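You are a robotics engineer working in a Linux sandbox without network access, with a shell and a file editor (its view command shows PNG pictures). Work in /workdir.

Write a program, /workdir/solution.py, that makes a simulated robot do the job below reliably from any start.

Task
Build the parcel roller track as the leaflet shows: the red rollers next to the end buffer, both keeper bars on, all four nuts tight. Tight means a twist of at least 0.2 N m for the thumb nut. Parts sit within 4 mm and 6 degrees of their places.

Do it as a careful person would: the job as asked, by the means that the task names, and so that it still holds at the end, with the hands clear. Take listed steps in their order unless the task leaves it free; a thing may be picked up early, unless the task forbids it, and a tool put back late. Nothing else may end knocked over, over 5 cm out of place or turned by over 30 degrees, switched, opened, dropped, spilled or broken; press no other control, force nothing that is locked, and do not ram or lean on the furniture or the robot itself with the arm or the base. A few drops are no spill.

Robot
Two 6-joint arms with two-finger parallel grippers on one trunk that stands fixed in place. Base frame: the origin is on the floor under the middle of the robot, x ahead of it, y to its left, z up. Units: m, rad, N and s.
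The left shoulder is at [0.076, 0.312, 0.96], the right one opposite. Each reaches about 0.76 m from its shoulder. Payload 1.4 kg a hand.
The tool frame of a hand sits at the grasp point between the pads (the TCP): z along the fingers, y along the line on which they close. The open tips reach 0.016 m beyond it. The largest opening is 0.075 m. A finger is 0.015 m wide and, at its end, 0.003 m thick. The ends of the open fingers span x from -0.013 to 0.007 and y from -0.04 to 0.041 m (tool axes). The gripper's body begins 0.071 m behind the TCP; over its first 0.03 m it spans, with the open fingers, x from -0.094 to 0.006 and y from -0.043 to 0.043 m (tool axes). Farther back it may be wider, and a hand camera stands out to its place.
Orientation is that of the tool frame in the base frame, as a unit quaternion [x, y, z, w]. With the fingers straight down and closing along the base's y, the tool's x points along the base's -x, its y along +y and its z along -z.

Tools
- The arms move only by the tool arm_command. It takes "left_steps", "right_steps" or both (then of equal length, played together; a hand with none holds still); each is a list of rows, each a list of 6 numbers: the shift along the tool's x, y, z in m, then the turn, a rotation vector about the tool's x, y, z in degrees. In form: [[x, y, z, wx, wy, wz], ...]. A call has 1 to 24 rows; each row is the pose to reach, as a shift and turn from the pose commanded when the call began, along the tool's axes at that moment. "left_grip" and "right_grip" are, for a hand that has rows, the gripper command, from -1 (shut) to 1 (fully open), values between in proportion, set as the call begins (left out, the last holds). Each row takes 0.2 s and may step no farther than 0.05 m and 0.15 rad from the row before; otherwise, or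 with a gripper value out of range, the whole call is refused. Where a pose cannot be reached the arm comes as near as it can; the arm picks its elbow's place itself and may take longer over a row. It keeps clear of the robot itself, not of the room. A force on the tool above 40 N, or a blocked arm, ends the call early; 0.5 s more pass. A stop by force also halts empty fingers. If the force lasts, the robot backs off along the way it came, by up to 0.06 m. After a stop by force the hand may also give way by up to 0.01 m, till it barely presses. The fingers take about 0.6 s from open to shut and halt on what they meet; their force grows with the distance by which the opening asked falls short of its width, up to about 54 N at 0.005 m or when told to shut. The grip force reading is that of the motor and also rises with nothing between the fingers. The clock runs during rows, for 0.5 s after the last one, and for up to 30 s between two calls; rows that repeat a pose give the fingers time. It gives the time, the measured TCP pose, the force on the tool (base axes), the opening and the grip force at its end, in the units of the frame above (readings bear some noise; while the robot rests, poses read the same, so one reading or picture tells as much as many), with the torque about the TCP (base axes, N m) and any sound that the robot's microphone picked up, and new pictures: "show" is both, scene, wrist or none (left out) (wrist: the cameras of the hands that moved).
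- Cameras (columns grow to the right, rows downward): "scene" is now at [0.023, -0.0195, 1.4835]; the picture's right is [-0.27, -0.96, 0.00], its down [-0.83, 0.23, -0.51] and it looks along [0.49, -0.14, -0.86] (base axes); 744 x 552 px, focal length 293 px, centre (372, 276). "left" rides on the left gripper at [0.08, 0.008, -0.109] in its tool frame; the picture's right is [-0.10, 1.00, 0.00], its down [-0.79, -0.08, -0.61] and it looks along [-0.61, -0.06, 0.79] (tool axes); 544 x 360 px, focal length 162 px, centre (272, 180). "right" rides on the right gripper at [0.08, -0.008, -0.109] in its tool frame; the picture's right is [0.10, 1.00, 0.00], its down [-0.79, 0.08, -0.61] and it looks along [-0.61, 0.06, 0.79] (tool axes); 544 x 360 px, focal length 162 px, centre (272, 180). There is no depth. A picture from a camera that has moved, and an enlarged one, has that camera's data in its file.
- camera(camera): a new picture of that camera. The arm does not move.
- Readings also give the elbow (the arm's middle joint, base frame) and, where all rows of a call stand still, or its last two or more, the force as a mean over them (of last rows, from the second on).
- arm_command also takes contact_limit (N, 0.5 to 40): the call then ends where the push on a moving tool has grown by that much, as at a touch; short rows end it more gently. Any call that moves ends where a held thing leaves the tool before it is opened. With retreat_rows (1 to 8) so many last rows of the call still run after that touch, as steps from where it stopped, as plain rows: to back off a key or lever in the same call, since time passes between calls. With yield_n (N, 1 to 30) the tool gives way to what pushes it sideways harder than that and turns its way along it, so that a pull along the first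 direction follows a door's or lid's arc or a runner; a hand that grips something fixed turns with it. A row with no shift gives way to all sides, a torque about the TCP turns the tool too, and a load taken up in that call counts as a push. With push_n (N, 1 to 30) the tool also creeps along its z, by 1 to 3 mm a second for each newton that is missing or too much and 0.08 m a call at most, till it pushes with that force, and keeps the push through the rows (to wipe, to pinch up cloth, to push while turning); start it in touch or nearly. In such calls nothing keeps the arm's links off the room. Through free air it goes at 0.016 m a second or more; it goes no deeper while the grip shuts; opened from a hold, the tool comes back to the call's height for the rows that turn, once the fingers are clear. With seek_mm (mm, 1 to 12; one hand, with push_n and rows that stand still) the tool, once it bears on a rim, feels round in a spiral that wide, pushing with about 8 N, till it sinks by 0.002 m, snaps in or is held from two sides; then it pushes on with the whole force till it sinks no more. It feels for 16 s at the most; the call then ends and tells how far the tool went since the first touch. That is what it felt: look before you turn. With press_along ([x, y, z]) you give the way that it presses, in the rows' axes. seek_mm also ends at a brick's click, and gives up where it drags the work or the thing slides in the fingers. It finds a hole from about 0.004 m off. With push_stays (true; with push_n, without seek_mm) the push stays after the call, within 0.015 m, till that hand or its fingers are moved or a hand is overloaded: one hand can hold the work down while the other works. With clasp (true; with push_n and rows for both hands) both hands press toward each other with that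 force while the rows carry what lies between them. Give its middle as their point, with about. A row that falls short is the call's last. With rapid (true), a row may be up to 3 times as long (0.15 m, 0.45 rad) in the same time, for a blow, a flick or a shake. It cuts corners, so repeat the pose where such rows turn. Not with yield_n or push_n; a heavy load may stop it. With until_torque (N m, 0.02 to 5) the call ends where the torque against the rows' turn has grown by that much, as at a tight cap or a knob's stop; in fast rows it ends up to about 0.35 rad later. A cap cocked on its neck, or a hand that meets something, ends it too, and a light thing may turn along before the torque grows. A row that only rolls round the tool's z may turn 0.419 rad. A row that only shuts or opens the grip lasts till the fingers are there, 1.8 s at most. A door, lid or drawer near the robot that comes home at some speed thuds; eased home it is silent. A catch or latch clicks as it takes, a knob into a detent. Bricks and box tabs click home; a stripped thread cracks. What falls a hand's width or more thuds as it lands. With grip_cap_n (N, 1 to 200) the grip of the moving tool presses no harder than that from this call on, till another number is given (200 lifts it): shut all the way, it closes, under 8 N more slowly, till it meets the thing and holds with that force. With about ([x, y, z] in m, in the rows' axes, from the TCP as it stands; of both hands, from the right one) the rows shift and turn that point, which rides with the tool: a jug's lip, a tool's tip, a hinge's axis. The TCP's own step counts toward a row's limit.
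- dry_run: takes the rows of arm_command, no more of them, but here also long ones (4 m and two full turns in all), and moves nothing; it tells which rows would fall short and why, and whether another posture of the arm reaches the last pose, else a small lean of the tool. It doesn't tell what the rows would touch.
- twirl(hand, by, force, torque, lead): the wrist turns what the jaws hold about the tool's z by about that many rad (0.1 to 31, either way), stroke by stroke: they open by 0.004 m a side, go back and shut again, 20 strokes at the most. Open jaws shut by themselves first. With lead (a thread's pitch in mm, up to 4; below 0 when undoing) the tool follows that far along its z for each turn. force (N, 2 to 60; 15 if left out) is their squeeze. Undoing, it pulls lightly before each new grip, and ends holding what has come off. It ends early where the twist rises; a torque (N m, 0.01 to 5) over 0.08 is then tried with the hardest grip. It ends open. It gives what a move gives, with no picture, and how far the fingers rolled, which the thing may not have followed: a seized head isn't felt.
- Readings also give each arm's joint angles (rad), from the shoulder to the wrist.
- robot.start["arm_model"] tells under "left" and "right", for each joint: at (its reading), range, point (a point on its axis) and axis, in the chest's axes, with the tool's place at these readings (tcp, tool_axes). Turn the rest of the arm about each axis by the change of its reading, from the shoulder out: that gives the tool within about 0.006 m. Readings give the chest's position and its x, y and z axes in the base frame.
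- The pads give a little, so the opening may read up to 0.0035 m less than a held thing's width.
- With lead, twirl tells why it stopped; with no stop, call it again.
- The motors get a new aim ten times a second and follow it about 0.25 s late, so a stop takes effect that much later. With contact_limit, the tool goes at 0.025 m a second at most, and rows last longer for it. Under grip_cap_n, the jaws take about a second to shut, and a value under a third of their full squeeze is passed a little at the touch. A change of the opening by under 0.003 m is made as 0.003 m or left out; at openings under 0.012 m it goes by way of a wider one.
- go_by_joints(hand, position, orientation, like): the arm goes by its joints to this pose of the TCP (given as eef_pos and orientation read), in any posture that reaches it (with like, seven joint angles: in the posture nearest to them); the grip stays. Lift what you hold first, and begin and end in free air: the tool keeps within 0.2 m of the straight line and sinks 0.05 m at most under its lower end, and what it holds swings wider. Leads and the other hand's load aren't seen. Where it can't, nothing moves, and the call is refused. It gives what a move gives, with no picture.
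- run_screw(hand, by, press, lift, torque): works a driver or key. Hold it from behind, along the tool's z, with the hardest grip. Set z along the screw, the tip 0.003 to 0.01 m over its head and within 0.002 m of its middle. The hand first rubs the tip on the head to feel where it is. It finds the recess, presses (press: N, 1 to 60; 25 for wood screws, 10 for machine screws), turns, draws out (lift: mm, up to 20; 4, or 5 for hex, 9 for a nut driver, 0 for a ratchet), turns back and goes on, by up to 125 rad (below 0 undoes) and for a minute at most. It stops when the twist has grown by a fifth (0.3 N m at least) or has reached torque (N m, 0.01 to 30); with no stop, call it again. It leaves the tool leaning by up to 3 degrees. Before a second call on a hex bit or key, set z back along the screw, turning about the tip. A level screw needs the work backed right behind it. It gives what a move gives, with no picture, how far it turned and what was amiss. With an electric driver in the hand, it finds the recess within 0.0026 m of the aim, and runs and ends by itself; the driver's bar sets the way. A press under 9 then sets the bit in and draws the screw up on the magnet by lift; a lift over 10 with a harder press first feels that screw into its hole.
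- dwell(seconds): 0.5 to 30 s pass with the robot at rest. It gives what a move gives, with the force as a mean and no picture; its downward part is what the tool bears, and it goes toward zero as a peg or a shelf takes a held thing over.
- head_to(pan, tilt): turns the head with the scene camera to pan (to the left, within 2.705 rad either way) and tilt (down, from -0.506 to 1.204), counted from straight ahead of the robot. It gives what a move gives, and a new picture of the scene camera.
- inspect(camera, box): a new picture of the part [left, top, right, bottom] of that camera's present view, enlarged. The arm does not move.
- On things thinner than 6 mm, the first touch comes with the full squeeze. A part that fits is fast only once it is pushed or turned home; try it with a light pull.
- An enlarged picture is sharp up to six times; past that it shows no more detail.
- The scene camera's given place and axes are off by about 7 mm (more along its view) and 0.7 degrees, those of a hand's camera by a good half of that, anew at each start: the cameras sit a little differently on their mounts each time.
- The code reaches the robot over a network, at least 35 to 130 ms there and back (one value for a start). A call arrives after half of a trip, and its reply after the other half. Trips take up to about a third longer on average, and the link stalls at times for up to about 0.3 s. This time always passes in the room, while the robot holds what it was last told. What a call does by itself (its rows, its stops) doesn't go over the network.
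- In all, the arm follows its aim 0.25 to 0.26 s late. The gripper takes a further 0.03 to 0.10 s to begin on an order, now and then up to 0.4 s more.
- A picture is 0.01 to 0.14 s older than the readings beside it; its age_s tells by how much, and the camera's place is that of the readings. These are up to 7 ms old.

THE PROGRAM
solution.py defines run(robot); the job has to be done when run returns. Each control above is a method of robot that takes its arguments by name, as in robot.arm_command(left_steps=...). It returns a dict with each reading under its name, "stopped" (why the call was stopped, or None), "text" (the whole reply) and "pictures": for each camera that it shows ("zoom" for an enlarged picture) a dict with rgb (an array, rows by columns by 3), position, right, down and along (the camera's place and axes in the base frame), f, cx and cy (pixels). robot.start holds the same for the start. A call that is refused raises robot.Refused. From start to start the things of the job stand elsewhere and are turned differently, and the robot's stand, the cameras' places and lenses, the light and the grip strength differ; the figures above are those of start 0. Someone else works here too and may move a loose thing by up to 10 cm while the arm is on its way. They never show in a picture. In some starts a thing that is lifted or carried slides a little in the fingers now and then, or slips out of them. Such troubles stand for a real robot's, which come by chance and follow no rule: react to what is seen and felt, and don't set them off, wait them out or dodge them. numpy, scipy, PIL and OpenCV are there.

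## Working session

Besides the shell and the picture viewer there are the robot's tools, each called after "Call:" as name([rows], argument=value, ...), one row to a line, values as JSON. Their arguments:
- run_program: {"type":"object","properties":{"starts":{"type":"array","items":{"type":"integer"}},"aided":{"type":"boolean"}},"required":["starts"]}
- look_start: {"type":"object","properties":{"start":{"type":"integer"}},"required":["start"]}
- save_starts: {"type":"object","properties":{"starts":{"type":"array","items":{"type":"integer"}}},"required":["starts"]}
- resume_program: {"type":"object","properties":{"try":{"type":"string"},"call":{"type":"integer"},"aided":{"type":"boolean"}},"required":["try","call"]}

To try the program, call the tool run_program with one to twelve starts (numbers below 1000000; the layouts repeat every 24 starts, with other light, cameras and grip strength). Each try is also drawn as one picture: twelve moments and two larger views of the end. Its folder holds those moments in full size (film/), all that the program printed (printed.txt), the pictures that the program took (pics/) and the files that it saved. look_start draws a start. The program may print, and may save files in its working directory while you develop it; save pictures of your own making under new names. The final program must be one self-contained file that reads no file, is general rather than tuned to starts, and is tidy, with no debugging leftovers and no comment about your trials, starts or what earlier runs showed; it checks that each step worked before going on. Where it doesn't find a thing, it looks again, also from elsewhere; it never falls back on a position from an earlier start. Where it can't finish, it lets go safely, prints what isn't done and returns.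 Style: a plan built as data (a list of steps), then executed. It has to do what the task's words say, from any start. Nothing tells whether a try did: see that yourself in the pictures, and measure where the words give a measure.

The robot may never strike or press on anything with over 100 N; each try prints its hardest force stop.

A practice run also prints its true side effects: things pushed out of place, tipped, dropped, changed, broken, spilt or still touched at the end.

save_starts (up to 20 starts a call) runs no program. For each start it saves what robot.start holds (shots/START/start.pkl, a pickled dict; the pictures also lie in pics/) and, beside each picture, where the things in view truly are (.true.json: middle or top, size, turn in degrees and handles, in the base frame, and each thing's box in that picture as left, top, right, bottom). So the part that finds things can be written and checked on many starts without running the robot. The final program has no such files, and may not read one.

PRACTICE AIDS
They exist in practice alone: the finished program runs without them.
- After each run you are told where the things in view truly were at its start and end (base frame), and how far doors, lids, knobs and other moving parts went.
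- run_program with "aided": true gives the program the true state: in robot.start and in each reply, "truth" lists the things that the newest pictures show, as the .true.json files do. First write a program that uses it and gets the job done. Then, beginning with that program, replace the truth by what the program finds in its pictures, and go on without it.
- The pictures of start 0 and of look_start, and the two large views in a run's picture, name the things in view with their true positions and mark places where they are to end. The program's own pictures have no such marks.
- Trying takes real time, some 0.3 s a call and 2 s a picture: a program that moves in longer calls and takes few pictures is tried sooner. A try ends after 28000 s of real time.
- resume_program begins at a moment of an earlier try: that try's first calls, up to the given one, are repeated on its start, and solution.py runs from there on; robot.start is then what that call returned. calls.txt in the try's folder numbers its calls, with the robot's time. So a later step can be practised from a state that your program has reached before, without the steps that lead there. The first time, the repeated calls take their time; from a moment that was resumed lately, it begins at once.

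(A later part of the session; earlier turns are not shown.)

```bash
cd /workdir/dev; cat p1_geom.py p2_shape.py p3_parts.py p5_arm.py
```

```text
"""Builds the parcel roller track: rollers, keeper bars, thumb nuts and end buffer, in the leaflet's order.

The parts are found by fitting their shapes to the edges in the scene camera's picture. Before and after each grasp
the same fit, on the hands' pictures, tells where the hands and what they hold truly are. PLAN, at the end of the
file, lists the steps. Each step checks its result, and after trouble is tried again from a new survey of the table.
"""
from itertools import islice, product

import cv2
import numpy as np
from scipy.linalg import eigvalsh
from scipy.ndimage import grey_dilation
from scipy.spatial.transform import Rotation

MM = 0.001
DEG = np.pi / 180
EX, EY, EZ = np.eye(3)
HANDS = ("left", "right")


class Trouble(Exception):
    """A step did not go as planned."""


# ---------------------------------------------------------------- rigid motions (4 x 4 matrices)

def unit(v):
    v = np.asarray(v, float)
    return v / np.maximum(np.linalg.norm(v, axis=-1, keepdims=True), 1e-12)


def turn(rotvec):
    return Rotation.from_rotvec(rotvec).as_matrix()


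def turn_of(R):
    return Rotation.from_matrix(R[:3, :3]).as_rotvec()


def pose(p=(0, 0, 0), R=np.eye(3)):
    T = np.eye(4)
    T[:3, :3], T[:3, 3] = R[:3, :3], p
    return T


def flat_pose(p, yaw):
    return pose(p, turn(EZ * yaw))


def inv(T):
    return pose(-T[:3, :3].T @ T[:3, 3], T[:3, :3].T)


def apply(T, points):
    return np.asarray(points, float) @ T[:3, :3].T + T[:3, 3]


def shifted(T, shift):
    return pose(T[:3, 3] + shift, T)


def nudged(T, step):
    """T shifted by step[:3] and turned about its own origin by step[3:], both in the outer axes."""
    return pose(T[:3, 3] + step[:3], turn(step[3:]) @ T[:3, :3])


def gap(A, B):
    """The step that takes pose A to pose B."""
    return np.r_[B[:3, 3] - A[:3, 3], turn_of(B[:3, :3] @ A[:3, :3].T)]


def yaw_of(T):
    return np.arctan2(T[1, 0], T[0, 0])


def wrap(angle, period=2 * np.pi):
    return (angle + period / 2) % period - period / 2


def length(v):
    return float(np.linalg.norm(v))


# ---------------------------------------------------------------- shapes

TABLE, BLUE, YELLOW, WOOD, RED, STEEL, BLACK, HOLE, HAND, NOT_HAND = range(10)


class Shape:
    """A rigid thing made of convex blocks and round pieces, with points along its edges (sizes given in mm)."""

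    SPACING = 1.5 * MM
    FACES = 10

    def __init__(self, ribbed=False):
        self.ribbed = ribbed        # its round pieces have no clean outline
        self.planes, self.block_colours, self.rounds, self.holes = [], [], [], []
        self.points, self.tangents, self.corners = [], [], []

    def line(self, a, b):
        n = max(1, int(length(b - a) / self.SPACING))
        self.points.append(a + np.outer((np.arange(n) + 0.5) / n, b - a))
        self.tangents.append(np.tile(unit(b - a), (n, 1)))

    def circle(self, centre, axis, radius):
        e1 = unit(np.cross(axis, EX if abs(axis[0]) < 0.9 else EY))
        e2 = np.cross(axis, e1)
        a = np.linspace(0, 2 * np.pi, max(24, int(radius * 2 * np.pi / MM)), endpoint=False)[:, None]
        self.points.append(centre + radius * (np.cos(a) * e1 + np.sin(a) * e2))
        self.tangents.append(np.cos(a) * e2 - np.sin(a) * e1)

    def block(self, colour, near, far, edges_above=-np.inf):
        """The convex body between two matching polygons; edges that lie wholly below edges_above are not used."""
        near, far = np.array(near, float) * MM, np.array(far, float) * MM
        n, middle = len(near), (near.mean(0) + far.mean(0)) / 2
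        faces = [near[:3], far[:3]] + [np.array([near[i], near[(i + 1) % n], far[i]]) for i in range(n)]
        planes = []
        for a, b, c in faces:
            normal = unit(np.cross(b - a, c - a))
            normal *= np.sign(normal @ (a - middle))
            planes.append(np.r_[normal, normal @ a])
        self.planes.append(planes + planes[:1] * (self.FACES - len(planes)))
        self.block_colours.append(colour)
        self.corners += [near, far]
        for i in range(n):
            for a, b in ((near[i], near[i - 1]), (far[i], far[i - 1]), (near[i], far[i])):
                if max(a[2], b[2]) > edges_above * MM:
                    self.line(a, b)

    def wall(self, colour, outline, y, edges_above=-np.inf):
        """An outline in x and z, drawn out from y[0] to y[1]."""
        self.block(colour, *([(x, side, z) for x, z in outline] for side in y), edges_above)

    def box(self, colour, x, y, z, edges_above=-np.inf):
        self.wall(colour, [(x[0], z[0]), (x[1], z[0]), (x[1], z[1]), (x[0], z[1])], y, edges_above)

    def round(self, colour, a, b, radius, end_radius=None, rims=(True, True)):
        a, b = np.array(a, float) * MM, np.array(b, float) * MM
        radii = radius * MM, (end_radius or radius) * MM
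        self.rounds.append((a, b, *radii, colour))
        spread = max(radii) * np.sqrt(1 - unit(b - a) ** 2)
        self.corners += [np.array([p + s * spread for p in (a, b) for s in (-1, 1)])]
        for centre, r, wanted in zip((a, b), radii, rims):
            if wanted:
                self.circle(centre, unit(b - a), r)

    def hole(self, centre, radius):
        """The mouth of a hole along z."""
        self.holes.append((np.array(centre, float) * MM, radius * MM))
        self.circle(self.holes[-1][0], EZ, radius * MM)

    def done(self):
        self.planes = np.array(self.planes).reshape(-1, self.FACES, 4)
        self.block_colours = np.array(self.block_colours, int)
        self.points, self.tangents = np.vstack(self.points), np.vstack(self.tangents)
        corners = np.vstack(self.corners)
        self.low, self.high = corners.min(0), corners.max(0)
        return self

    def edges(self, eye):
        """Points and tangents of all edges, with the outlines of the round pieces as seen from eye."""
        points, tangents = [self.points], [self.tangents]
        for a, b, r0, r1, _ in () if self.ribbed else self.rounds:
            axis = unit(b - a)
            out = eye - a - axis * ((eye - a) @ axis)
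            along = (eye - a) @ axis / length(b - a)
            cos = (r0 + (r1 - r0) * along) / max(length(out), 1e-9)
            n = int(length(b - a) / self.SPACING)
            if abs(cos) < 1 and n:
                for side in (-1, 1):
                    radial = unit(out) * cos + side * np.cross(axis, unit(out)) * np.sqrt(1 - cos ** 2)
                    p, q = a + r0 * radial, b + r1 * radial
                    points.append(p + np.outer((np.arange(n) + 0.5) / n, q - p))
                    tangents.append(np.tile(unit(q - p), (n, 1)))
        return np.vstack(points), np.vstack(tangents)

    def cast(self, eye, rays):
        """Where the rays from eye first meet the shape: distance, colour and normal."""
        depth, colour, normal = np.full(len(rays), np.inf), np.zeros(len(rays), int), np.zeros((len(rays), 3))
        safe = np.where(np.abs(rays) < 1e-9, 1e-9, rays)
        t0, t1 = (self.low - eye) / safe, (self.high - eye) / safe
        near = np.flatnonzero(np.maximum(np.minimum(t0, t1).max(1), 0) <= np.maximum(t0, t1).min(1) + 1e-6)
        if not len(near):
            return depth, colour, normal
        d, rows = rays[near], np.arange(len(near))

        def keep(t, c, n):
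            better = t < depth[near]
            i = near[better]
            depth[i], colour[i], normal[i] = t[better], np.broadcast_to(c, t.shape)[better], n[better]

        if len(self.planes):
            normals = self.planes[..., :3].transpose(1, 0, 2)
            room = (self.planes[..., 3] - self.planes[..., :3] @ eye).T[:, None, :].astype(np.float32)
            speed = (d @ normals.transpose(0, 2, 1)).astype(np.float32)
            t = room / np.where(np.abs(speed) < 1e-9, 1e-9, speed)
            entries = np.where(speed <= -1e-9, t, -np.inf)
            enter, leave = entries.max(0), np.where(speed > -1e-9, t, np.inf).min(0)
            enter = np.where((enter < leave) & (enter > 0), enter, np.inf)
            block = enter.argmin(1)
            keep(enter[rows, block], self.block_colours[block], normals[entries[:, rows, block].argmax(0), block])
        for a, b, r0, r1, c in self.rounds:
            axis, size, o = unit(b - a), length(b - a), eye - a
            slope, oa, da = (r1 - r0) / size, o @ axis, d @ axis
            oc, dc, r = o - oa * axis, d - np.outer(da, axis), r0 + slope * oa
            qa, qb, qc = (dc ** 2).sum(1) - (slope * da) ** 2, dc @ oc - r * slope * da, oc @ oc - r ** 2
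            disc = qb ** 2 - qa * qc
            t = (-qb - np.sqrt(np.maximum(disc, 0))) / np.where(np.abs(qa) < 1e-12, 1e-12, qa)
            h = oa + t * da
            keep(np.where((disc > 0) & (t > 0) & (h >= 0) & (h <= size), t, np.inf), c,
                 unit(unit(oc + t[:, None] * dc) - slope * axis))
            if not 0 <= oa <= size:
                level, radius, facing = (0, r0, -axis) if oa < 0 else (size, r1, axis)
                t = (level - oa) / np.where(np.abs(da) < 1e-9, 1e-9, da)
                inside = np.linalg.norm(oc + t[:, None] * dc, axis=1) < radius
                keep(np.where(inside & (t > 0), t, np.inf), c, np.tile(facing, (len(d), 1)))
        hit = near[np.isfinite(depth[near])]
        for centre, radius in self.holes:
            spot = eye + rays[hit] * depth[hit, None] - centre
            colour[hit[(np.hypot(spot[:, 0], spot[:, 1]) < radius) & (np.abs(spot[:, 2]) < 0.2 * MM)]] = HOLE
        return depth, colour, normal

    def distance(self, points):
        """About how far each point is outside the shape (below 0: inside)."""
        best = np.full(len(points), np.inf)
        if len(self.planes):
            best = (self.planes[..., :3] @ points.T - self.planes[..., 3:]).max(1).min(0)
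        for a, b, r0, r1, _ in self.rounds:
            along = (points - a) @ unit(b - a)
            out = np.linalg.norm(points - a - np.outer(along, unit(b - a)), axis=1) - max(r0, r1)
            best = np.minimum(best, np.maximum(out, np.maximum(-along, along - length(b - a))))
        return best

    def comb(self, colour, x, y, z, slots, slot_width, slot_floor, bevel):
        """A rail along x with bevelled slots across its top."""
        self.box(colour, x, y, (z[0], slot_floor), z[0])
        ends = [x[0]] + [s + side * slot_width / 2 for s in slots for side in (-1, 1)] + [x[1]]
        for a, b in zip(ends[::2], ends[1::2]):
            rise = [(b, z[1])] if b == x[1] else [(b, z[1] - bevel[1]), (b - bevel[0], z[1])]
            fall = [(a, z[1])] if a == x[0] else [(a + bevel[0], z[1]), (a, z[1] - bevel[1])]
            self.wall(colour, [(a, slot_floor), (b, slot_floor)] + rise + fall, y, slot_floor)


# ---------------------------------------------------------------- the kit (sizes in mm)

SLOTS = -171.5 + 45 * np.arange(8)          # along the frame, towards the end buffer
STUDS = (-201, 173)
RAIL_Y, RAIL_TOP, SLOT_FLOOR, AXLE_Z, STUD_TOP = 75, 45, 36, 40, 74
PIN_X, PIN_Y, PIN_TOP, TIE_TOP = 201.3, 35, 58, 30
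TIES = ((-214, -189, 18), (-26.5, -1.5, 18), (188.5, 214, TIE_TOP))
RACK_SLOTS, RACK_AXLE_Z = 45 * (np.arange(4) - 1.5), 24.7
BAR_HOLE = 187


def frame_shape():
    s = Shape()
    for side in (-1, 1):
        y = side * RAIL_Y
        s.comb(BLUE, (-214, 214), (y - 8, y + 8), (4, RAIL_TOP), SLOTS, 9, SLOT_FLOOR, (2, 2))
        for x in STUDS:
            s.round(STEEL, (x, y, RAIL_TOP), (x, y, STUD_TOP - 0.5), 2.9, rims=(False, False))
        s.round(STEEL, (PIN_X, side * PIN_Y, TIE_TOP), (PIN_X, side * PIN_Y, PIN_TOP - 1), 4, rims=(False, False))
    for *x, top in TIES:
        s.box(BLUE, x, (8 - RAIL_Y, RAIL_Y - 8), (4, top), 4)
    return s.done()


def rack_shape():
    s = Shape()
    s.box(WOOD, (-84, 84), (-69, 69), (0, 6), 0)
    for y in ((-83, -69), (69, 83)):
        s.comb(WOOD, (-84, 84), y, (0, 28), RACK_SLOTS, 10, 20.7, (1.5, 1.5))
    return s.done()


def roller_shape(colour):
    s = Shape()
    s.round(colour, (0, -61.2, 0), (0, 61.2, 0), 14.1)
    for side in (-1, 1):
        s.round(BLACK, (0, side * 61.2, 0), (0, side * 64.6, 0), 14.1, 12.7, rims=(False, True))
        s.round(STEEL, (0, side * 64.6, 0), (0, side * 81.7, 0), 3.8, rims=(False, True))
    return s.done()


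def bar_shape():
    s = Shape()
    s.box(YELLOW, (-198, 198), (-8, 8), (-8, 8))
    for x in (-BAR_HOLE, BAR_HOLE):
        s.hole((x, 0, 8), 3.5)
    return s.done()


def buffer_shape():
    s = Shape()
    s.box(BLACK, (-10.7, 10.7), (-50, 50), (-25, 25))
    for y in (-PIN_Y, PIN_Y):
        s.hole((0, y, 25), 4.8)
    return s.done()


def nut_shape():
    s = Shape(ribbed=True)
    s.round(BLACK, (0, 0, -3.9), (0, 0, 9), 13.1)
    s.round(YELLOW, (0, 0, -9), (0, 0, -3.9), 9.2)
    for z in (-9, 9):
        s.hole((0, 0, z), 3.3)
    return s.done()


# A finger of a shut hand, in the tool's axes: at each z, its span in x and in y.
FINGER = np.array([(16, 6.5, -4.8, 0.1, 2.8), (2.9, 6.3, -16.4, 0.05, 5.2), (-11.2, 6.7, -29, 0.9, 7.6),
                   (-27.2, 6.5, -44.6, 2.2, 14.35), (-47.1, 6.4, -54, 2.2, 22.7), (-66.5, 5.4, -52.1, 3.3, 29)])


def finger_shape(side):
    sections = [[(x, side * y, z) for x, y in ((near, pad), (far, pad), (far, back), (near, back))]
                for z, near, far, pad, back in FINGER]
    s = Shape()
    for a, b in zip(sections, sections[1:]):
        s.block(HAND, a, b)
    return s.done()


def gripper_shape():
    s = Shape()
    s.box(HAND, (-96, 8), (-50, 50), (-101, -64))
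    s.round(HAND, (-44, 0, -101), (-44, 0, -210), 40)
    s.round(HAND, (-10, 0, -150), (85, 0, -125), 8)
    return s.done()


def finger_skin():
    points = []
    for z in range(16, -69, -4):
        near, _, pad, back = (np.interp(-z, -FINGER[:, 0], column) for column in FINGER.T[1:])
        far = np.interp(-z, (-16, 71), (-4.8, -94))
        points += [(x, y, z) for x in np.linspace(near, far, int((near - far) / 6) + 2) for y in (pad, back)]
        points.append((far, (pad + back) / 2, z))
    return np.array(points) * MM


def hand_skin(opening):
    """Points all over the parts of a hand that come near the work: fingers, gripper and camera."""
    finger = FINGER_SKIN + EY * opening / 2
    return np.vstack([finger, finger * (1, -1, 1), GRIPPER_SKIN])


FINGER_SKIN = finger_skin()
GRIPPER_SKIN = MM * np.array([(x, y, -70) for x in range(-96, 9, 13) for y in range(-45, 46, 15)]
                             + [(x, y, z) for x, z in ((96, -97), (80, -109), (110, -115)) for y in range(-30, 31, 10)])
SHAPES = {"frame": frame_shape(), "rack": rack_shape(), "steel": roller_shape(STEEL), "red": roller_shape(RED),
          "bar": bar_shape(), "buffer": buffer_shape(), "nut": nut_shape(), "hand": gripper_shape()}
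FINGERS = {side: finger_shape(side) for side in (-1, 1)}



# ---------------------------------------------------------------- an arm's kinematics

def skew(v):
    return np.array([[0, -v[2], v[1]], [v[2], 0, -v[0]], [-v[1], v[0], 0]])


class Chain:
    """Forward and inverse kinematics from the arm model that the robot gives at the start."""

    STRAIGHT = np.array([0, 1, 0, 0, 1, 0]) * np.pi / 2     # the arm points ahead, level

    def __init__(self, start, side):
        model = start["arm_model"][side]
        chest = pose(start["chest position"], np.array(start["chest axes"]).T)
        self.joints = [i for i, (low, high) in enumerate(model["range"]) if high > low]
        self.rest = np.array(model["at"])[self.joints]
        self.low, self.high = np.array(model["range"])[self.joints].T
        self.points = apply(chest, model["point"])[self.joints]
        self.axes = unit(np.array(model["axis"])[self.joints] @ chest[:3, :3].T)
        self.tool = chest @ pose(model["tcp"], Rotation.from_matrix(np.array(model["tool_axes"]).T).as_matrix())
        self.tool, self.points, self.axes = self.posture(self.STRAIGHT)
        self.rest = self.STRAIGHT
        self.base, self.shoulder, elbow, self.wrist, yaw_point, roll_point = self.points
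        self.crossing = np.array([yaw_point[0], self.base[1], roll_point[2]])
        self.sense = np.round((self.axes * [EZ, EY, EY, EY, EZ, EX]).sum(1))
        self.upper, self.lower = (complex(*v[::2]) for v in (elbow - self.shoulder, self.wrist - elbow))

    def posture(self, q):
        """The tool's pose, and each joint's point and axis."""
        R, t, points, axes = np.eye(3), np.zeros(3), [], []
        for point, axis, spin in zip(self.points, self.axes, turn(self.axes * (q - self.rest)[:, None])):
            points.append(R @ point + t)
            axes.append(R @ axis)
            R = R @ spin
            t = points[-1] - R @ point
        return pose(t, R) @ self.tool, np.array(points), np.array(axes)

    def jacobian(self, q):
        T, points, axes = self.posture(q)
        return np.vstack([np.cross(axes, T[:3, 3] - points).T, axes.T])

    def solve(self, T):
        """The joint angles for a tool pose, and the room left (m of reach; 10 degrees of a joint count as 0.03)."""
        moved = T @ inv(self.tool)
        crossing = apply(moved, self.crossing)
        swing = np.arctan2(*(crossing - self.base)[1::-1])
        R = turn(-EZ * swing) @ moved[:3, :3]
        pitch, roll = np.arctan2(-R[2, 0], R[0, 0]), np.arctan2(-R[1, 2], R[1, 1])
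        side = np.arcsin(np.clip(R[1, 0], -1, 1))
        out = length((crossing - self.base)[:2]) - (self.shoulder - self.base)[0]
        span = complex(out, crossing[2] - self.shoulder[2])
        span -= complex(*(self.crossing - self.wrist)[::2]) * np.exp(-1j * pitch)
        a, b = abs(self.upper), abs(self.lower)
        bend = np.arccos(np.clip((abs(span) ** 2 - a * a - b * b) / (2 * a * b), -1, 1))
        lift = np.angle(span / (a + b * np.exp(-1j * bend)))
        shoulder, elbow = np.angle(self.upper) - lift, bend + np.angle(self.lower / self.upper)
        q = self.STRAIGHT + self.sense * [swing, shoulder, elbow, pitch - shoulder - elbow, side, roll]
        return q, min(a + b - abs(span), 0.17 * np.minimum(q - self.low, self.high - q).min())
```

```bash
cd /workdir/dev; cat p6_robot.py p8_moves.py
```

```text
# ---------------------------------------------------------------- the robot

DOWN = np.diag([-1.0, 1.0, -1.0])


def tool_turn(yaw=0.0, lean=0.0, tip=0.0):
    """Fingers down, leaning away from the camera's side by lean, then tipped sideways about the yawed x."""
    return turn(EZ * yaw) @ turn(EX * tip) @ turn(-EY * lean) @ DOWN


def between(A, B, share):
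    """A pose on the way from A to B, whose yaw never passes behind the arm."""
    a, b = (Rotation.from_matrix(T[:3, :3] @ DOWN).as_euler("ZXY") for T in (A, B))
    R = Rotation.from_euler("ZXY", a + share * (b - a)).as_matrix() @ DOWN
    return pose(A[:3, 3] + share * (B[:3, 3] - A[:3, 3]), R)


class Hand(Thing):
    """An arm's hand: where it is told to be (aim), where it reads (read) and where it truly is (T).

    The error of the reading is learnt from the hand's pictures, by a Kalman filter over the offsets of the six joints,
    the offset of the arm's foot, and a local rest that fades as the hand moves on.
    """

    SPREAD = np.r_[np.full(6, 2 * DEG), doubt(12, 0.8), doubt(1.5, 0.4)]
    BACKLASH = 0.11 * DEG       # to either side, of the first joint, where no weight takes it up
    WIDEST = 0.075

    def __init__(self, start, side):
        super().__init__("hand", np.eye(4))
        self.side, self.outward = side, 1 if side == "left" else -1
        self.chain = Chain(start, side)
        self.fingers = [Thing("finger", np.eye(4), self, FINGERS[s]) for s in FINGERS]
        self.error, self.error_cov = np.zeros(18), np.diag(self.SPREAD ** 2)
        self.swing, self.lag = 0.0, 0.0     # the first joint's reading, and how far the arm trails it in the backlash
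        self.note(start)
        self.aim, self.last_look, self.aim_known, self.calibrated = self.read, self.read, True, False
        self.last_open = self.WIDEST
        self.camera = Thing("camera", told_pose(start["pictures"][side]), self)
        self.mount = self.camera.local

    def note(self, reply):
        side = self.side
        self.read = pose(reply[side + "_eef_pos"], Rotation.from_quat(reply[side + "_orientation"]).as_matrix())
        self.opening, self.torque = reply[side + "_opening"], np.array(reply[side + "_torque"])
        swung = self.swing_to(self.read)
        most = self.BACKLASH / (2 if abs(swung) > DEG else 1)       # after a long swing the arm coasts on a little
        self.swing, self.lag = self.swing + swung, np.clip(self.lag + swung, -most, most)
        self.local = self.truly(self.read)
        for s, finger in zip(FINGERS, self.fingers):
            finger.local = pose(EY * s * self.opening / 2)

    def swing_to(self, read):
        return self.chain.solve(read)[0][0] - self.swing

    def effect(self, read):
        """How the error's 18 numbers move the tool at this reading."""
        foot = np.eye(6)
        foot[:3, 3:] = -skew(read[:3, 3] - self.chain.base)
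        return np.c_[self.chain.jacobian(self.chain.solve(read)[0]), foot, np.eye(6)]

    def offset(self, read):
        H = self.effect(read)
        return H @ self.error - H[:, 0] * self.lag

    def truly(self, read):
        return nudged(read, self.offset(read))

    def reading_for(self, T, rounds=3):
        read = T
        for _ in range(rounds):
            read = nudged(T, -self.offset(read))
        return read

    def lack(self, T):
        """The step of the reading that truly brings the hand to T, through the backlash if need be."""
        goal = self.reading_for(T)
        swing = self.swing_to(goal)
        idle = np.copysign(self.BACKLASH, swing) - self.lag if abs(swing) > self.BACKLASH / 3 else 0
        return gap(self.read, goal) + self.effect(goal)[:, 0] * idle

    def room(self, T):
        return self.chain.solve(self.reading_for(T, 1))[1]

    def path(self, A, B):
        """The way between two readings, as a function of its share: straight, or else by the joints and no lower."""
        (qa, room_a), (qb, room_b) = self.chain.solve(A), self.chain.solve(B)

        def straight(share):
            return between(A, B, share)

        def by_joints(share):
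            T = self.chain.posture(qa + share * (qb - qa))[0]
            return shifted(T, EZ * max(0.0, (straight(share) - T)[2, 3]))

        least = min(self.chain.solve(straight(k / 8))[1] for k in range(1, 8))
        return by_joints if least < min(0.008, room_a, room_b) - 0.001 and min(room_a, room_b) > 0 else straight

    def learn(self):
        """Takes the pose that a fit has just given the hand into the filter."""
        way = gap(self.last_look, self.read)
        keep = np.r_[np.ones(12), np.full(6, np.exp(-0.15 - length(way[:3]) / 0.1 - length(way[3:]) / 0.5))]
        error = keep * self.error
        cov = self.error_cov * np.outer(keep, keep) + np.diag((1 - keep ** 2) * self.SPREAD ** 2)
        H, axes = self.effect(self.read), np.kron(np.eye(2), self.T[:3, :3])
        found = gap(self.read, self.T) + H[:, 0] * self.lag
        gain = cov @ H.T @ np.linalg.inv(H @ cov @ H.T + axes @ self.cov @ axes.T)
        self.error, self.error_cov = error + gain @ (found - H @ error), cov - gain @ H @ cov
        self.error[12:] += found - H @ self.error
        self.last_look = self.read

    def unsure(self):
        """The doubt about the hand's pose, along its own axes."""
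        H = np.kron(np.eye(2), self.T[:3, :3].T) @ self.effect(self.read)
        return np.hypot(np.sqrt(np.diag(H @ self.error_cov @ H.T)), doubt(2.5, 0.7))


class Body:
    """The robot's calls, with moves given as lists of poses."""

    def __init__(self, robot):
        self.robot, self.reply = robot, robot.start
        self.hands = [Hand(robot.start, side) for side in HANDS]
        self.greens = {}

    def call(self, name, **arguments):
        self.reply = getattr(self.robot, name)(**arguments)
        if "left_eef_pos" in self.reply:
            for hand in self.hands:
                hand.note(self.reply)
        return self.reply

    def picture(self, name, camera, box=None):
        """A new picture of a camera, or of a box in its view."""
        if box is None:
            shot = self.call("camera", camera=name)["pictures"][name]
        else:
            shot = self.call("inspect", camera=name, box=[int(edge) for edge in box])["pictures"]["zoom"]
        return self.developed(name, shot, camera, box is None or name not in HANDS)

    def developed(self, name, shot, camera, shows_table=True):
        green = table_colour(shot["rgb"]) if shows_table else None
        if green is not None:
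            self.greens[name] = green
        return Picture(shot, camera, self.greens.get(name, np.array([100.0, 130.0, 110.0])))

    def play(self, rows, opening=None, **options):
        """Sends each hand its list of aims, one a row. Tells why the arms stopped early, if they did."""
        count = len(next(iter(rows.values())))
        for first in range(0, count, 24):
            arguments = dict(options)
            for hand, aims in rows.items():
                steps = [inv(hand.aim) @ aim for aim in aims[first:first + 24]]
                arguments[hand.side + "_steps"] = [np.r_[D[:3, 3], turn_of(D) / DEG].tolist() for D in steps]
                if opening is not None:
                    arguments[hand.side + "_grip"] = 2 * opening / Hand.WIDEST - 1
                    hand.last_open = opening or hand.last_open
            reply = self.call("arm_command", **arguments)
            stopped = reply["stopped"] or "out of reach" in reply["text"] and "cut short at the end of the arm's reach"
            for hand, aims in rows.items():
                hand.aim = hand.read if stopped else aims[first:first + 24][-1]
                hand.aim_known &= not stopped
            if stopped:
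                return stopped
        return None

    def move(self, ways, speed=0.15, **options):
        """Takes each hand's aim through its list of poses, in step with the other hand's."""
        rows = {hand: [] for hand in ways}
        ends = [{hand: hand.aim for hand in ways}] + [dict(zip(ways, poses)) for poses in zip(*ways.values())]
        for begin, end in zip(ends, ends[1:]):
            paths = {hand: hand.path(begin[hand], end[hand]) for hand in ways}
            gaps = [gap(path(k / 8), path((k + 1) / 8)) for path in paths.values() for k in range(8)]
            count = int(8 * max(max(length(g[:3]) / (0.2 * speed), length(g[3:]) / 0.14) for g in gaps)) + 1
            for hand, path in paths.items():
                rows[hand] += [path((k + 1) / count) for k in range(count)]
        return self.play(rows, **options)


# ---------------------------------------------------------------- moves among the parts

EMPTY = 0.004       # an opening that none of the parts leaves
CAUGHT = 0.0055     # a part that has sunk this far below the tips of its pins is on them
ROWS = np.arange(1, 25)
SHAKE = np.sin(2 * np.pi * ROWS[:, None] / (5, 8, 1)) * (11 * MM, 9 * MM, 0) * np.minimum(1, (24 - ROWS) / 4)[:, None]


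def unstopped(reason):
    if reason:
        raise Trouble(f"a move was {reason}")


def way_out(T):
    """The steepest way up in which the pads slide along what is between them."""
    return unit(EZ - T[:3, 1] * T[2, 1])


class Worker:
    """Reaching, taking and letting go, each checked by the readings or a picture."""

    CARRY = 0.115       # height of the TCP over the table on the way

    def __init__(self, robot):
        self.body = Body(robot)
        self.scene = Scene(self.body)
        self.hands = self.body.hands

    def held(self, hand):
        return next((part for part in self.scene.parts if hand in part.grips), None)

    def nearest_hand(self, point):
        return min(self.hands, key=lambda hand: length(hand.chain.base - point))

    def lifted(self, T, height=CARRY):
        return shifted(T, EZ * max(0.0, self.scene.table.p[2] + height - T[2, 3]))

    def aloft(self, hand, T):
        """T raised until the hand and its load pass over all the parts."""
        part = self.held(hand)
        hang = T[2, 3] - apply(T @ inv(part.grips[hand]), part.shape.points)[:, 2].min() if part else 0
        return self.lifted(T, max(self.CARRY, self.CARRY - 0.023 + hang))

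    def clearance(self, T, opening, but=()):
        """How far a hand at T stays from the table and the parts."""
        skin = apply(T, hand_skin(opening))
        berth = np.r_[np.zeros(len(skin) - len(GRIPPER_SKIN)), np.full(len(GRIPPER_SKIN), 6 * MM)]
        room = (skin[:, 2] - berth).min() - self.scene.table.p[2]
        for part in self.scene.parts:
            if part not in but and not part.grips:
                points = apply(inv(part.T), skin)
                near = np.all((points > part.shape.low - 0.012) & (points < part.shape.high + 0.012), 1)
                room = min(room, (part.shape.distance(points[near]) - berth[near]).min(initial=1))
        return room

    def ease(self, hand, T, opening, but=()):
        """How easy it is to work at T: 0 with room all round, less as reach or clearance get tight, or None."""
        reach = min(hand.room(T), hand.room(self.lifted(T)) + 0.004)
        clear = self.clearance(T, opening, but) if reach > 0.006 else 0
        if clear < 0.5 * MM:
            return None
        return 4 * min(0, reach / 0.03 - 1) + 4 * min(0, clear / (4 * MM) - 1)

    def move(self, ways, **options):
        """Takes the hands through lists of true poses."""
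        unstopped(self.body.move({hand: [hand.reading_for(T) for T in way] for hand, way in ways.items()}, **options))

    def travel(self, goals, **options):
        """Up, across and down to the goals. Hands that have none get out of the way first."""
        def across(hand, T):
            path = hand.path(*(hand.reading_for(self.aloft(hand, end)) for end in (hand.T, T)))
            shares = np.linspace(0, 1, 5 if self.held(hand) else 2)
            return [self.aloft(hand, hand.truly(path(share))) for share in shares]

        self.park([hand for hand in self.hands if hand not in goals])
        self.move({hand: across(hand, T) + [T] for hand, T in goals.items()}, **options)
        for hand in goals:
            if not hand.aim_known or length(gap(hand.aim, hand.read)[:3]) > 0.012:
                hand.aim, hand.aim_known = hand.read, True

    def park(self, hands):
        homes = {hand: pose((0.25, 0.47 * hand.outward, self.scene.table.p[2] + 0.25),
                            tool_turn(0.5 * hand.outward, 0.2)) for hand in hands}
        homes = {hand: T for hand, T in homes.items() if length(gap(hand.T, T) * (1, 1, 1, 0.1, 0.1, 0.1)) > 0.04}
        if homes:
            self.move({hand: [self.lifted(hand.T), self.lifted(shifted(hand.T, -0.04 * EX), 0.15), T]
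                       for hand, T in homes.items()}, speed=0.22)

    def stand_clear(self):
        self.park(self.hands)

    def step_to(self, goals, speed=0.05, **options):
        """Moves the aims by what the hands lack to their goals."""
        ways = {hand: [nudged(hand.aim, hand.lack(T))] for hand, T in goals.items()}
        unstopped(self.body.move(ways, speed=speed, **options))

    def settle(self, goals, within, tries=4):
        """Corrects until the hands are at their goals, within the given shifts and turns in the base's axes."""
        for _ in range(tries):
            off = {hand: T for hand, T in goals.items() if np.any(np.abs(gap(hand.T, T)) > within)}
            if not off:
                return True
            self.step_to(off)
        return False

    def grip(self, hands, opening):
        self.body.play({hand: [hand.aim] for hand in hands}, opening=opening)

    def see(self, hands, *parts, zoom_on=None):
        """Looks with the hands' cameras, and makes sure that the parts are where they were thought to be."""
        self.scene.look(hands, zoom_on, parts)
        for part in parts:
            witnesses = [part] + [bar for bar in self.scene.all("bar") if bar.parent is part and bar.sought > 25]
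            if any(hand.opening < EMPTY for hand in part.grips):
                raise Trouble(f"the {part.kind} has slipped out of the fingers")
            faint = part.grips or COLOURS.get(part.kind) == BLACK
            if part.shape and max(witness.share for witness in witnesses) < (0.35 if faint else 0.5):
                if part.kind in ROLLERS and not part.grips:
                    self.scene.remove(part)
                raise Trouble(f"the {part.kind} is not where it was ({part.seen} of {part.sought} edge points)")

    def take(self, part, grasps, opening, width, hover, askew=0.0):
        """Takes a part; grasps gives each hand's pose in the part's axes. Askew, it may stay that much wider."""
        hands = list(grasps)

        def goals(back=0.0):
            return {hand: shifted(part.T @ G, back * way_out(part.T @ G)) for hand, G in grasps.items()}

        if not all(hand.calibrated for hand in hands):
            self.travel({hand: self.lifted(T) for hand, T in goals(hover).items()}, opening=opening)
            self.see(hands, part)
            self.move({hand: [T] for hand, T in goals(hover).items()})
        else:
            self.travel(goals(hover), opening=opening)
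        self.see(hands, part)
        self.settle(goals(hover), doubt((2, 2, 6), 1.5), 2)
        self.step_to(goals())
        self.settle(goals(), doubt((2.5, 2.5, 2), 1.5), 3)
        if any(length(hand.p - T[:3, 3]) > 6 * MM for hand, T in goals().items()):
            raise Trouble(f"the fingers do not get down round the {part.kind}")
        self.grip(hands, 0)
        if any(not width - 5 * MM < hand.opening < width + askew + 3 * MM for hand in hands):
            raise Trouble(f"the fingers did not shut on the {part.kind}")
        part.origin, part.seat, part.fallen = (part.parent, part.local), None, False
        part.put(part.T, hands[0])
        part.hold(hands)
        for hand, G in part.grips.items():
            G[:3, 3] += G[:3, 1] * (G[:3, 1] @ (grasps[hand] - G)[:3, 3])
        part.follow()

    @staticmethod
    def goals(part, holder, seat, height):
        """The hands' poses that have the part which they grip at a height over its seat."""
        return {hand: shifted(holder.T @ seat @ G, EZ * height) for hand, G in part.grips.items()}

    def bring_over(self, part, holder, seat, height):
        hands = list(part.grips)
        self.move({hand: [shifted(hand.T, 0.03 * EZ)] for hand in hands}, speed=0.08)
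        self.travel(self.goals(part, holder, seat, height))
        self.see(hands, part, holder)

    def misses(self, part, seat):
        """How far the hands are from holding the part in its seat on the frame: sideways and upward."""
        misses = np.array([hand.p - T[:3, 3] for hand, T in self.goals(part, self.scene.frame, seat, 0.0).items()])
        return np.linalg.norm(misses[:, :2], axis=1).max(), misses[:, 2].max()

    def shake_down(self, part, seat, height, width):
        """Shakes a part sideways on its way to a height over its seat, against friction. Gives what it then misses."""
        goals = self.goals(part, self.scene.frame, seat, height)
        steps = {hand: gap(hand.read, hand.reading_for(T)) for hand, T in goals.items()}
        unstopped(self.body.play({hand: [shifted(nudged(hand.aim, step * min(1, row / 14)), width * aside)
                                         for row, aside in zip(ROWS, SHAKE)] for hand, step in steps.items()}))
        return self.misses(part, seat)

    def onto_pins(self, part, seat, depth):
        """Lowers and shakes a part until its holes catch the studs or pins, which it meets that high over its seat.

        A single camera is least sure along its line of sight, so later tries aim a little nearer and farther.
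        """
        frame, hands = self.scene.frame, list(part.grips)

        def lower(height):
            self.step_to(self.goals(part, frame, aim, depth + height))
            return self.misses(part, aim)

        self.bring_over(part, frame, seat, depth + 0.016)
        sight = unit(hands[0].camera.T[:3, 2] * (1, 1, 0)) @ frame.T[:3, :3] * MM * (len(hands) == 1)
        for attempt, farther in enumerate((-0.5, -1, 0, -2, 1.5, -0.5, -3.5, 3, -1, 0)):
            aim = shifted(seat, sight * farther)
            lower(0.008)
            self.see(hands, part, frame, zoom_on=part)
            if lower(0.003)[0] < (2.5 + attempt / 4) * MM:
                aside, height = lower(-0.006)
                for width in (0.5, 0.7, 0.9)[:3 // len(hands)]:
                    if depth - height < CAUGHT:     # under load the soft wrist gives way from the camera's side
                        level = min(height, depth) - 0.002
                        aside, height = self.shake_down(part, shifted(aim, -1.5 * sight), level, width)
                if depth - height >= CAUGHT and aside < 0.006:
                    part.origin = None
                    return
            self.move({hand: [shifted(hand.T, 0.012 * EZ), T]
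                       for hand, T in self.goals(part, frame, aim, depth + 0.02).items()}, speed=0.05)
        raise Trouble(f"the {part.kind} does not go onto its pins")

    def slide_down(self, part, seat):
        """Works a part down its pins, level and with a shake. Where it catches, it is eased up and shaken wider."""
        height, caught = self.misses(part, seat)[1], False
        for _ in range(14):
            sink, width = (0.008, 1.0) if caught else (0.012, 0.4)
            before, height = height, self.shake_down(part, seat, max(-0.003, height - sink), width)[1]
            if height < 0.003:
                return
            caught = height > 0.012 or before - height < 0.003
            if before - height < 0.003:
                self.move({hand: [shifted(hand.T, 0.004 * EZ)] for hand in part.grips}, speed=0.05)
                height = self.misses(part, seat)[1]
        raise Trouble(f"the {part.kind} sticks on its pins")

    def set_down(self, part, holder, place):
        """Lays a part on the table, on the rollers or into a roller's slot."""
        self.bring_over(part, holder, place, 0.028)
        self.settle(self.goals(part, holder, place, 0.028), doubt((2, 2, 8), 1), 2)
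        self.step_to(self.goals(part, holder, place, 0.012))
        self.settle(self.goals(part, holder, place, 0.012), doubt((1.5, 1, 3), 0.6), 3)
        self.step_to(self.goals(part, holder, place, -0.003))
        self.let_go(part, holder, place)

    def let_go(self, part, holder, place=None, back=0.04):
        """Opens the fingers and draws them back. The part is then at the place, or else where they held it."""
        hands = list(part.grips)
        part.follow()
        part.put(part.T if place is None else holder.T @ place, holder)
        part.hold([])
        self.grip(hands, hands[0].last_open)
        self.withdraw(hands, back)

    def withdraw(self, hands, back):
        self.move({hand: [shifted(hand.T, back * way_out(hand.T))] for hand in hands}, speed=0.08)

    def free_place(self, part, allowed=lambda spot: True, R=None):
        """The nearest free place on the table where the hands can stand what they hold: flat, or tilted as R."""
        scene, R = self.scene, turn(EZ * yaw_of(part.T)) if R is None else R
        height = -(part.shape.points @ R[2]).min()
        spots = apply(scene.table.T, SPOTS[::2, ::2].reshape(-1, 3))
        spots = sorted(spots[scene.room_at(spots) > 0.035], key=lambda spot: length(spot - part.p))
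        for spot, eighth in product(filter(allowed, spots), (0, 1, -1, 2, -2, 3, -3, 4)):
            place = flat_pose([*spot[:2], height], eighth * np.pi / 4) @ pose(R=R)
            if scene.room_at(apply(place, part.shape.points[::10])).min() > 0.02:
                goals = self.goals(part, scene.table, place, 0.0)
                eases = [self.ease(hand, T, hand.last_open) for hand, T in goals.items()]
                if None not in eases and min(eases) > -1.5:
                    return place
        raise Trouble(f"there is no free place for the {part.kind}")

    def put_back(self, part):
        """Lays a part where it came from, or on a free place if that is out of reach."""
        holder, place = part.origin
        if any(hand.room(T) < 0.006 for hand, T in self.goals(part, holder, place, 0.028).items()):
            holder, place = self.scene.table, self.free_place(part)
        self.set_down(part, holder, place)

    def lower_to_touch(self, hands):
        for hand in hands:
            lowest = self.scene.table.p[2] + 0.02
            self.body.move({hand: [shifted(hand.read, EZ * min(0.0, lowest - hand.p[2]))]}, contact_limit=8)

    def free_hands(self):
        """Puts down what the hands still hold, and opens and lifts them."""
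        for part in [part for part in self.scene.parts if part.grips]:
            holding = [hand for hand in part.grips if hand.opening > EMPTY]
            try:
                if len(holding) == len(part.grips) and part.origin:
                    self.put_back(part)
                elif len(holding) == len(part.grips):
                    self.let_go(part, self.scene.frame)
            except Trouble as trouble:
                print(f"  while putting the {part.kind} down: {trouble}")
            if part.grips:
                self.lower_to_touch([hand for hand in part.grips if hand.opening > EMPTY])
                self.grip(list(part.grips), holding[0].last_open if holding else Hand.WIDEST / 2)
                self.scene.remove(part)
        for hand in self.hands:
            if hand.p[2] < self.scene.table.p[2] + self.CARRY - 0.01 or hand.opening < EMPTY:
                self.grip([hand], hand.last_open)
                self.withdraw([hand], 0.04)
```

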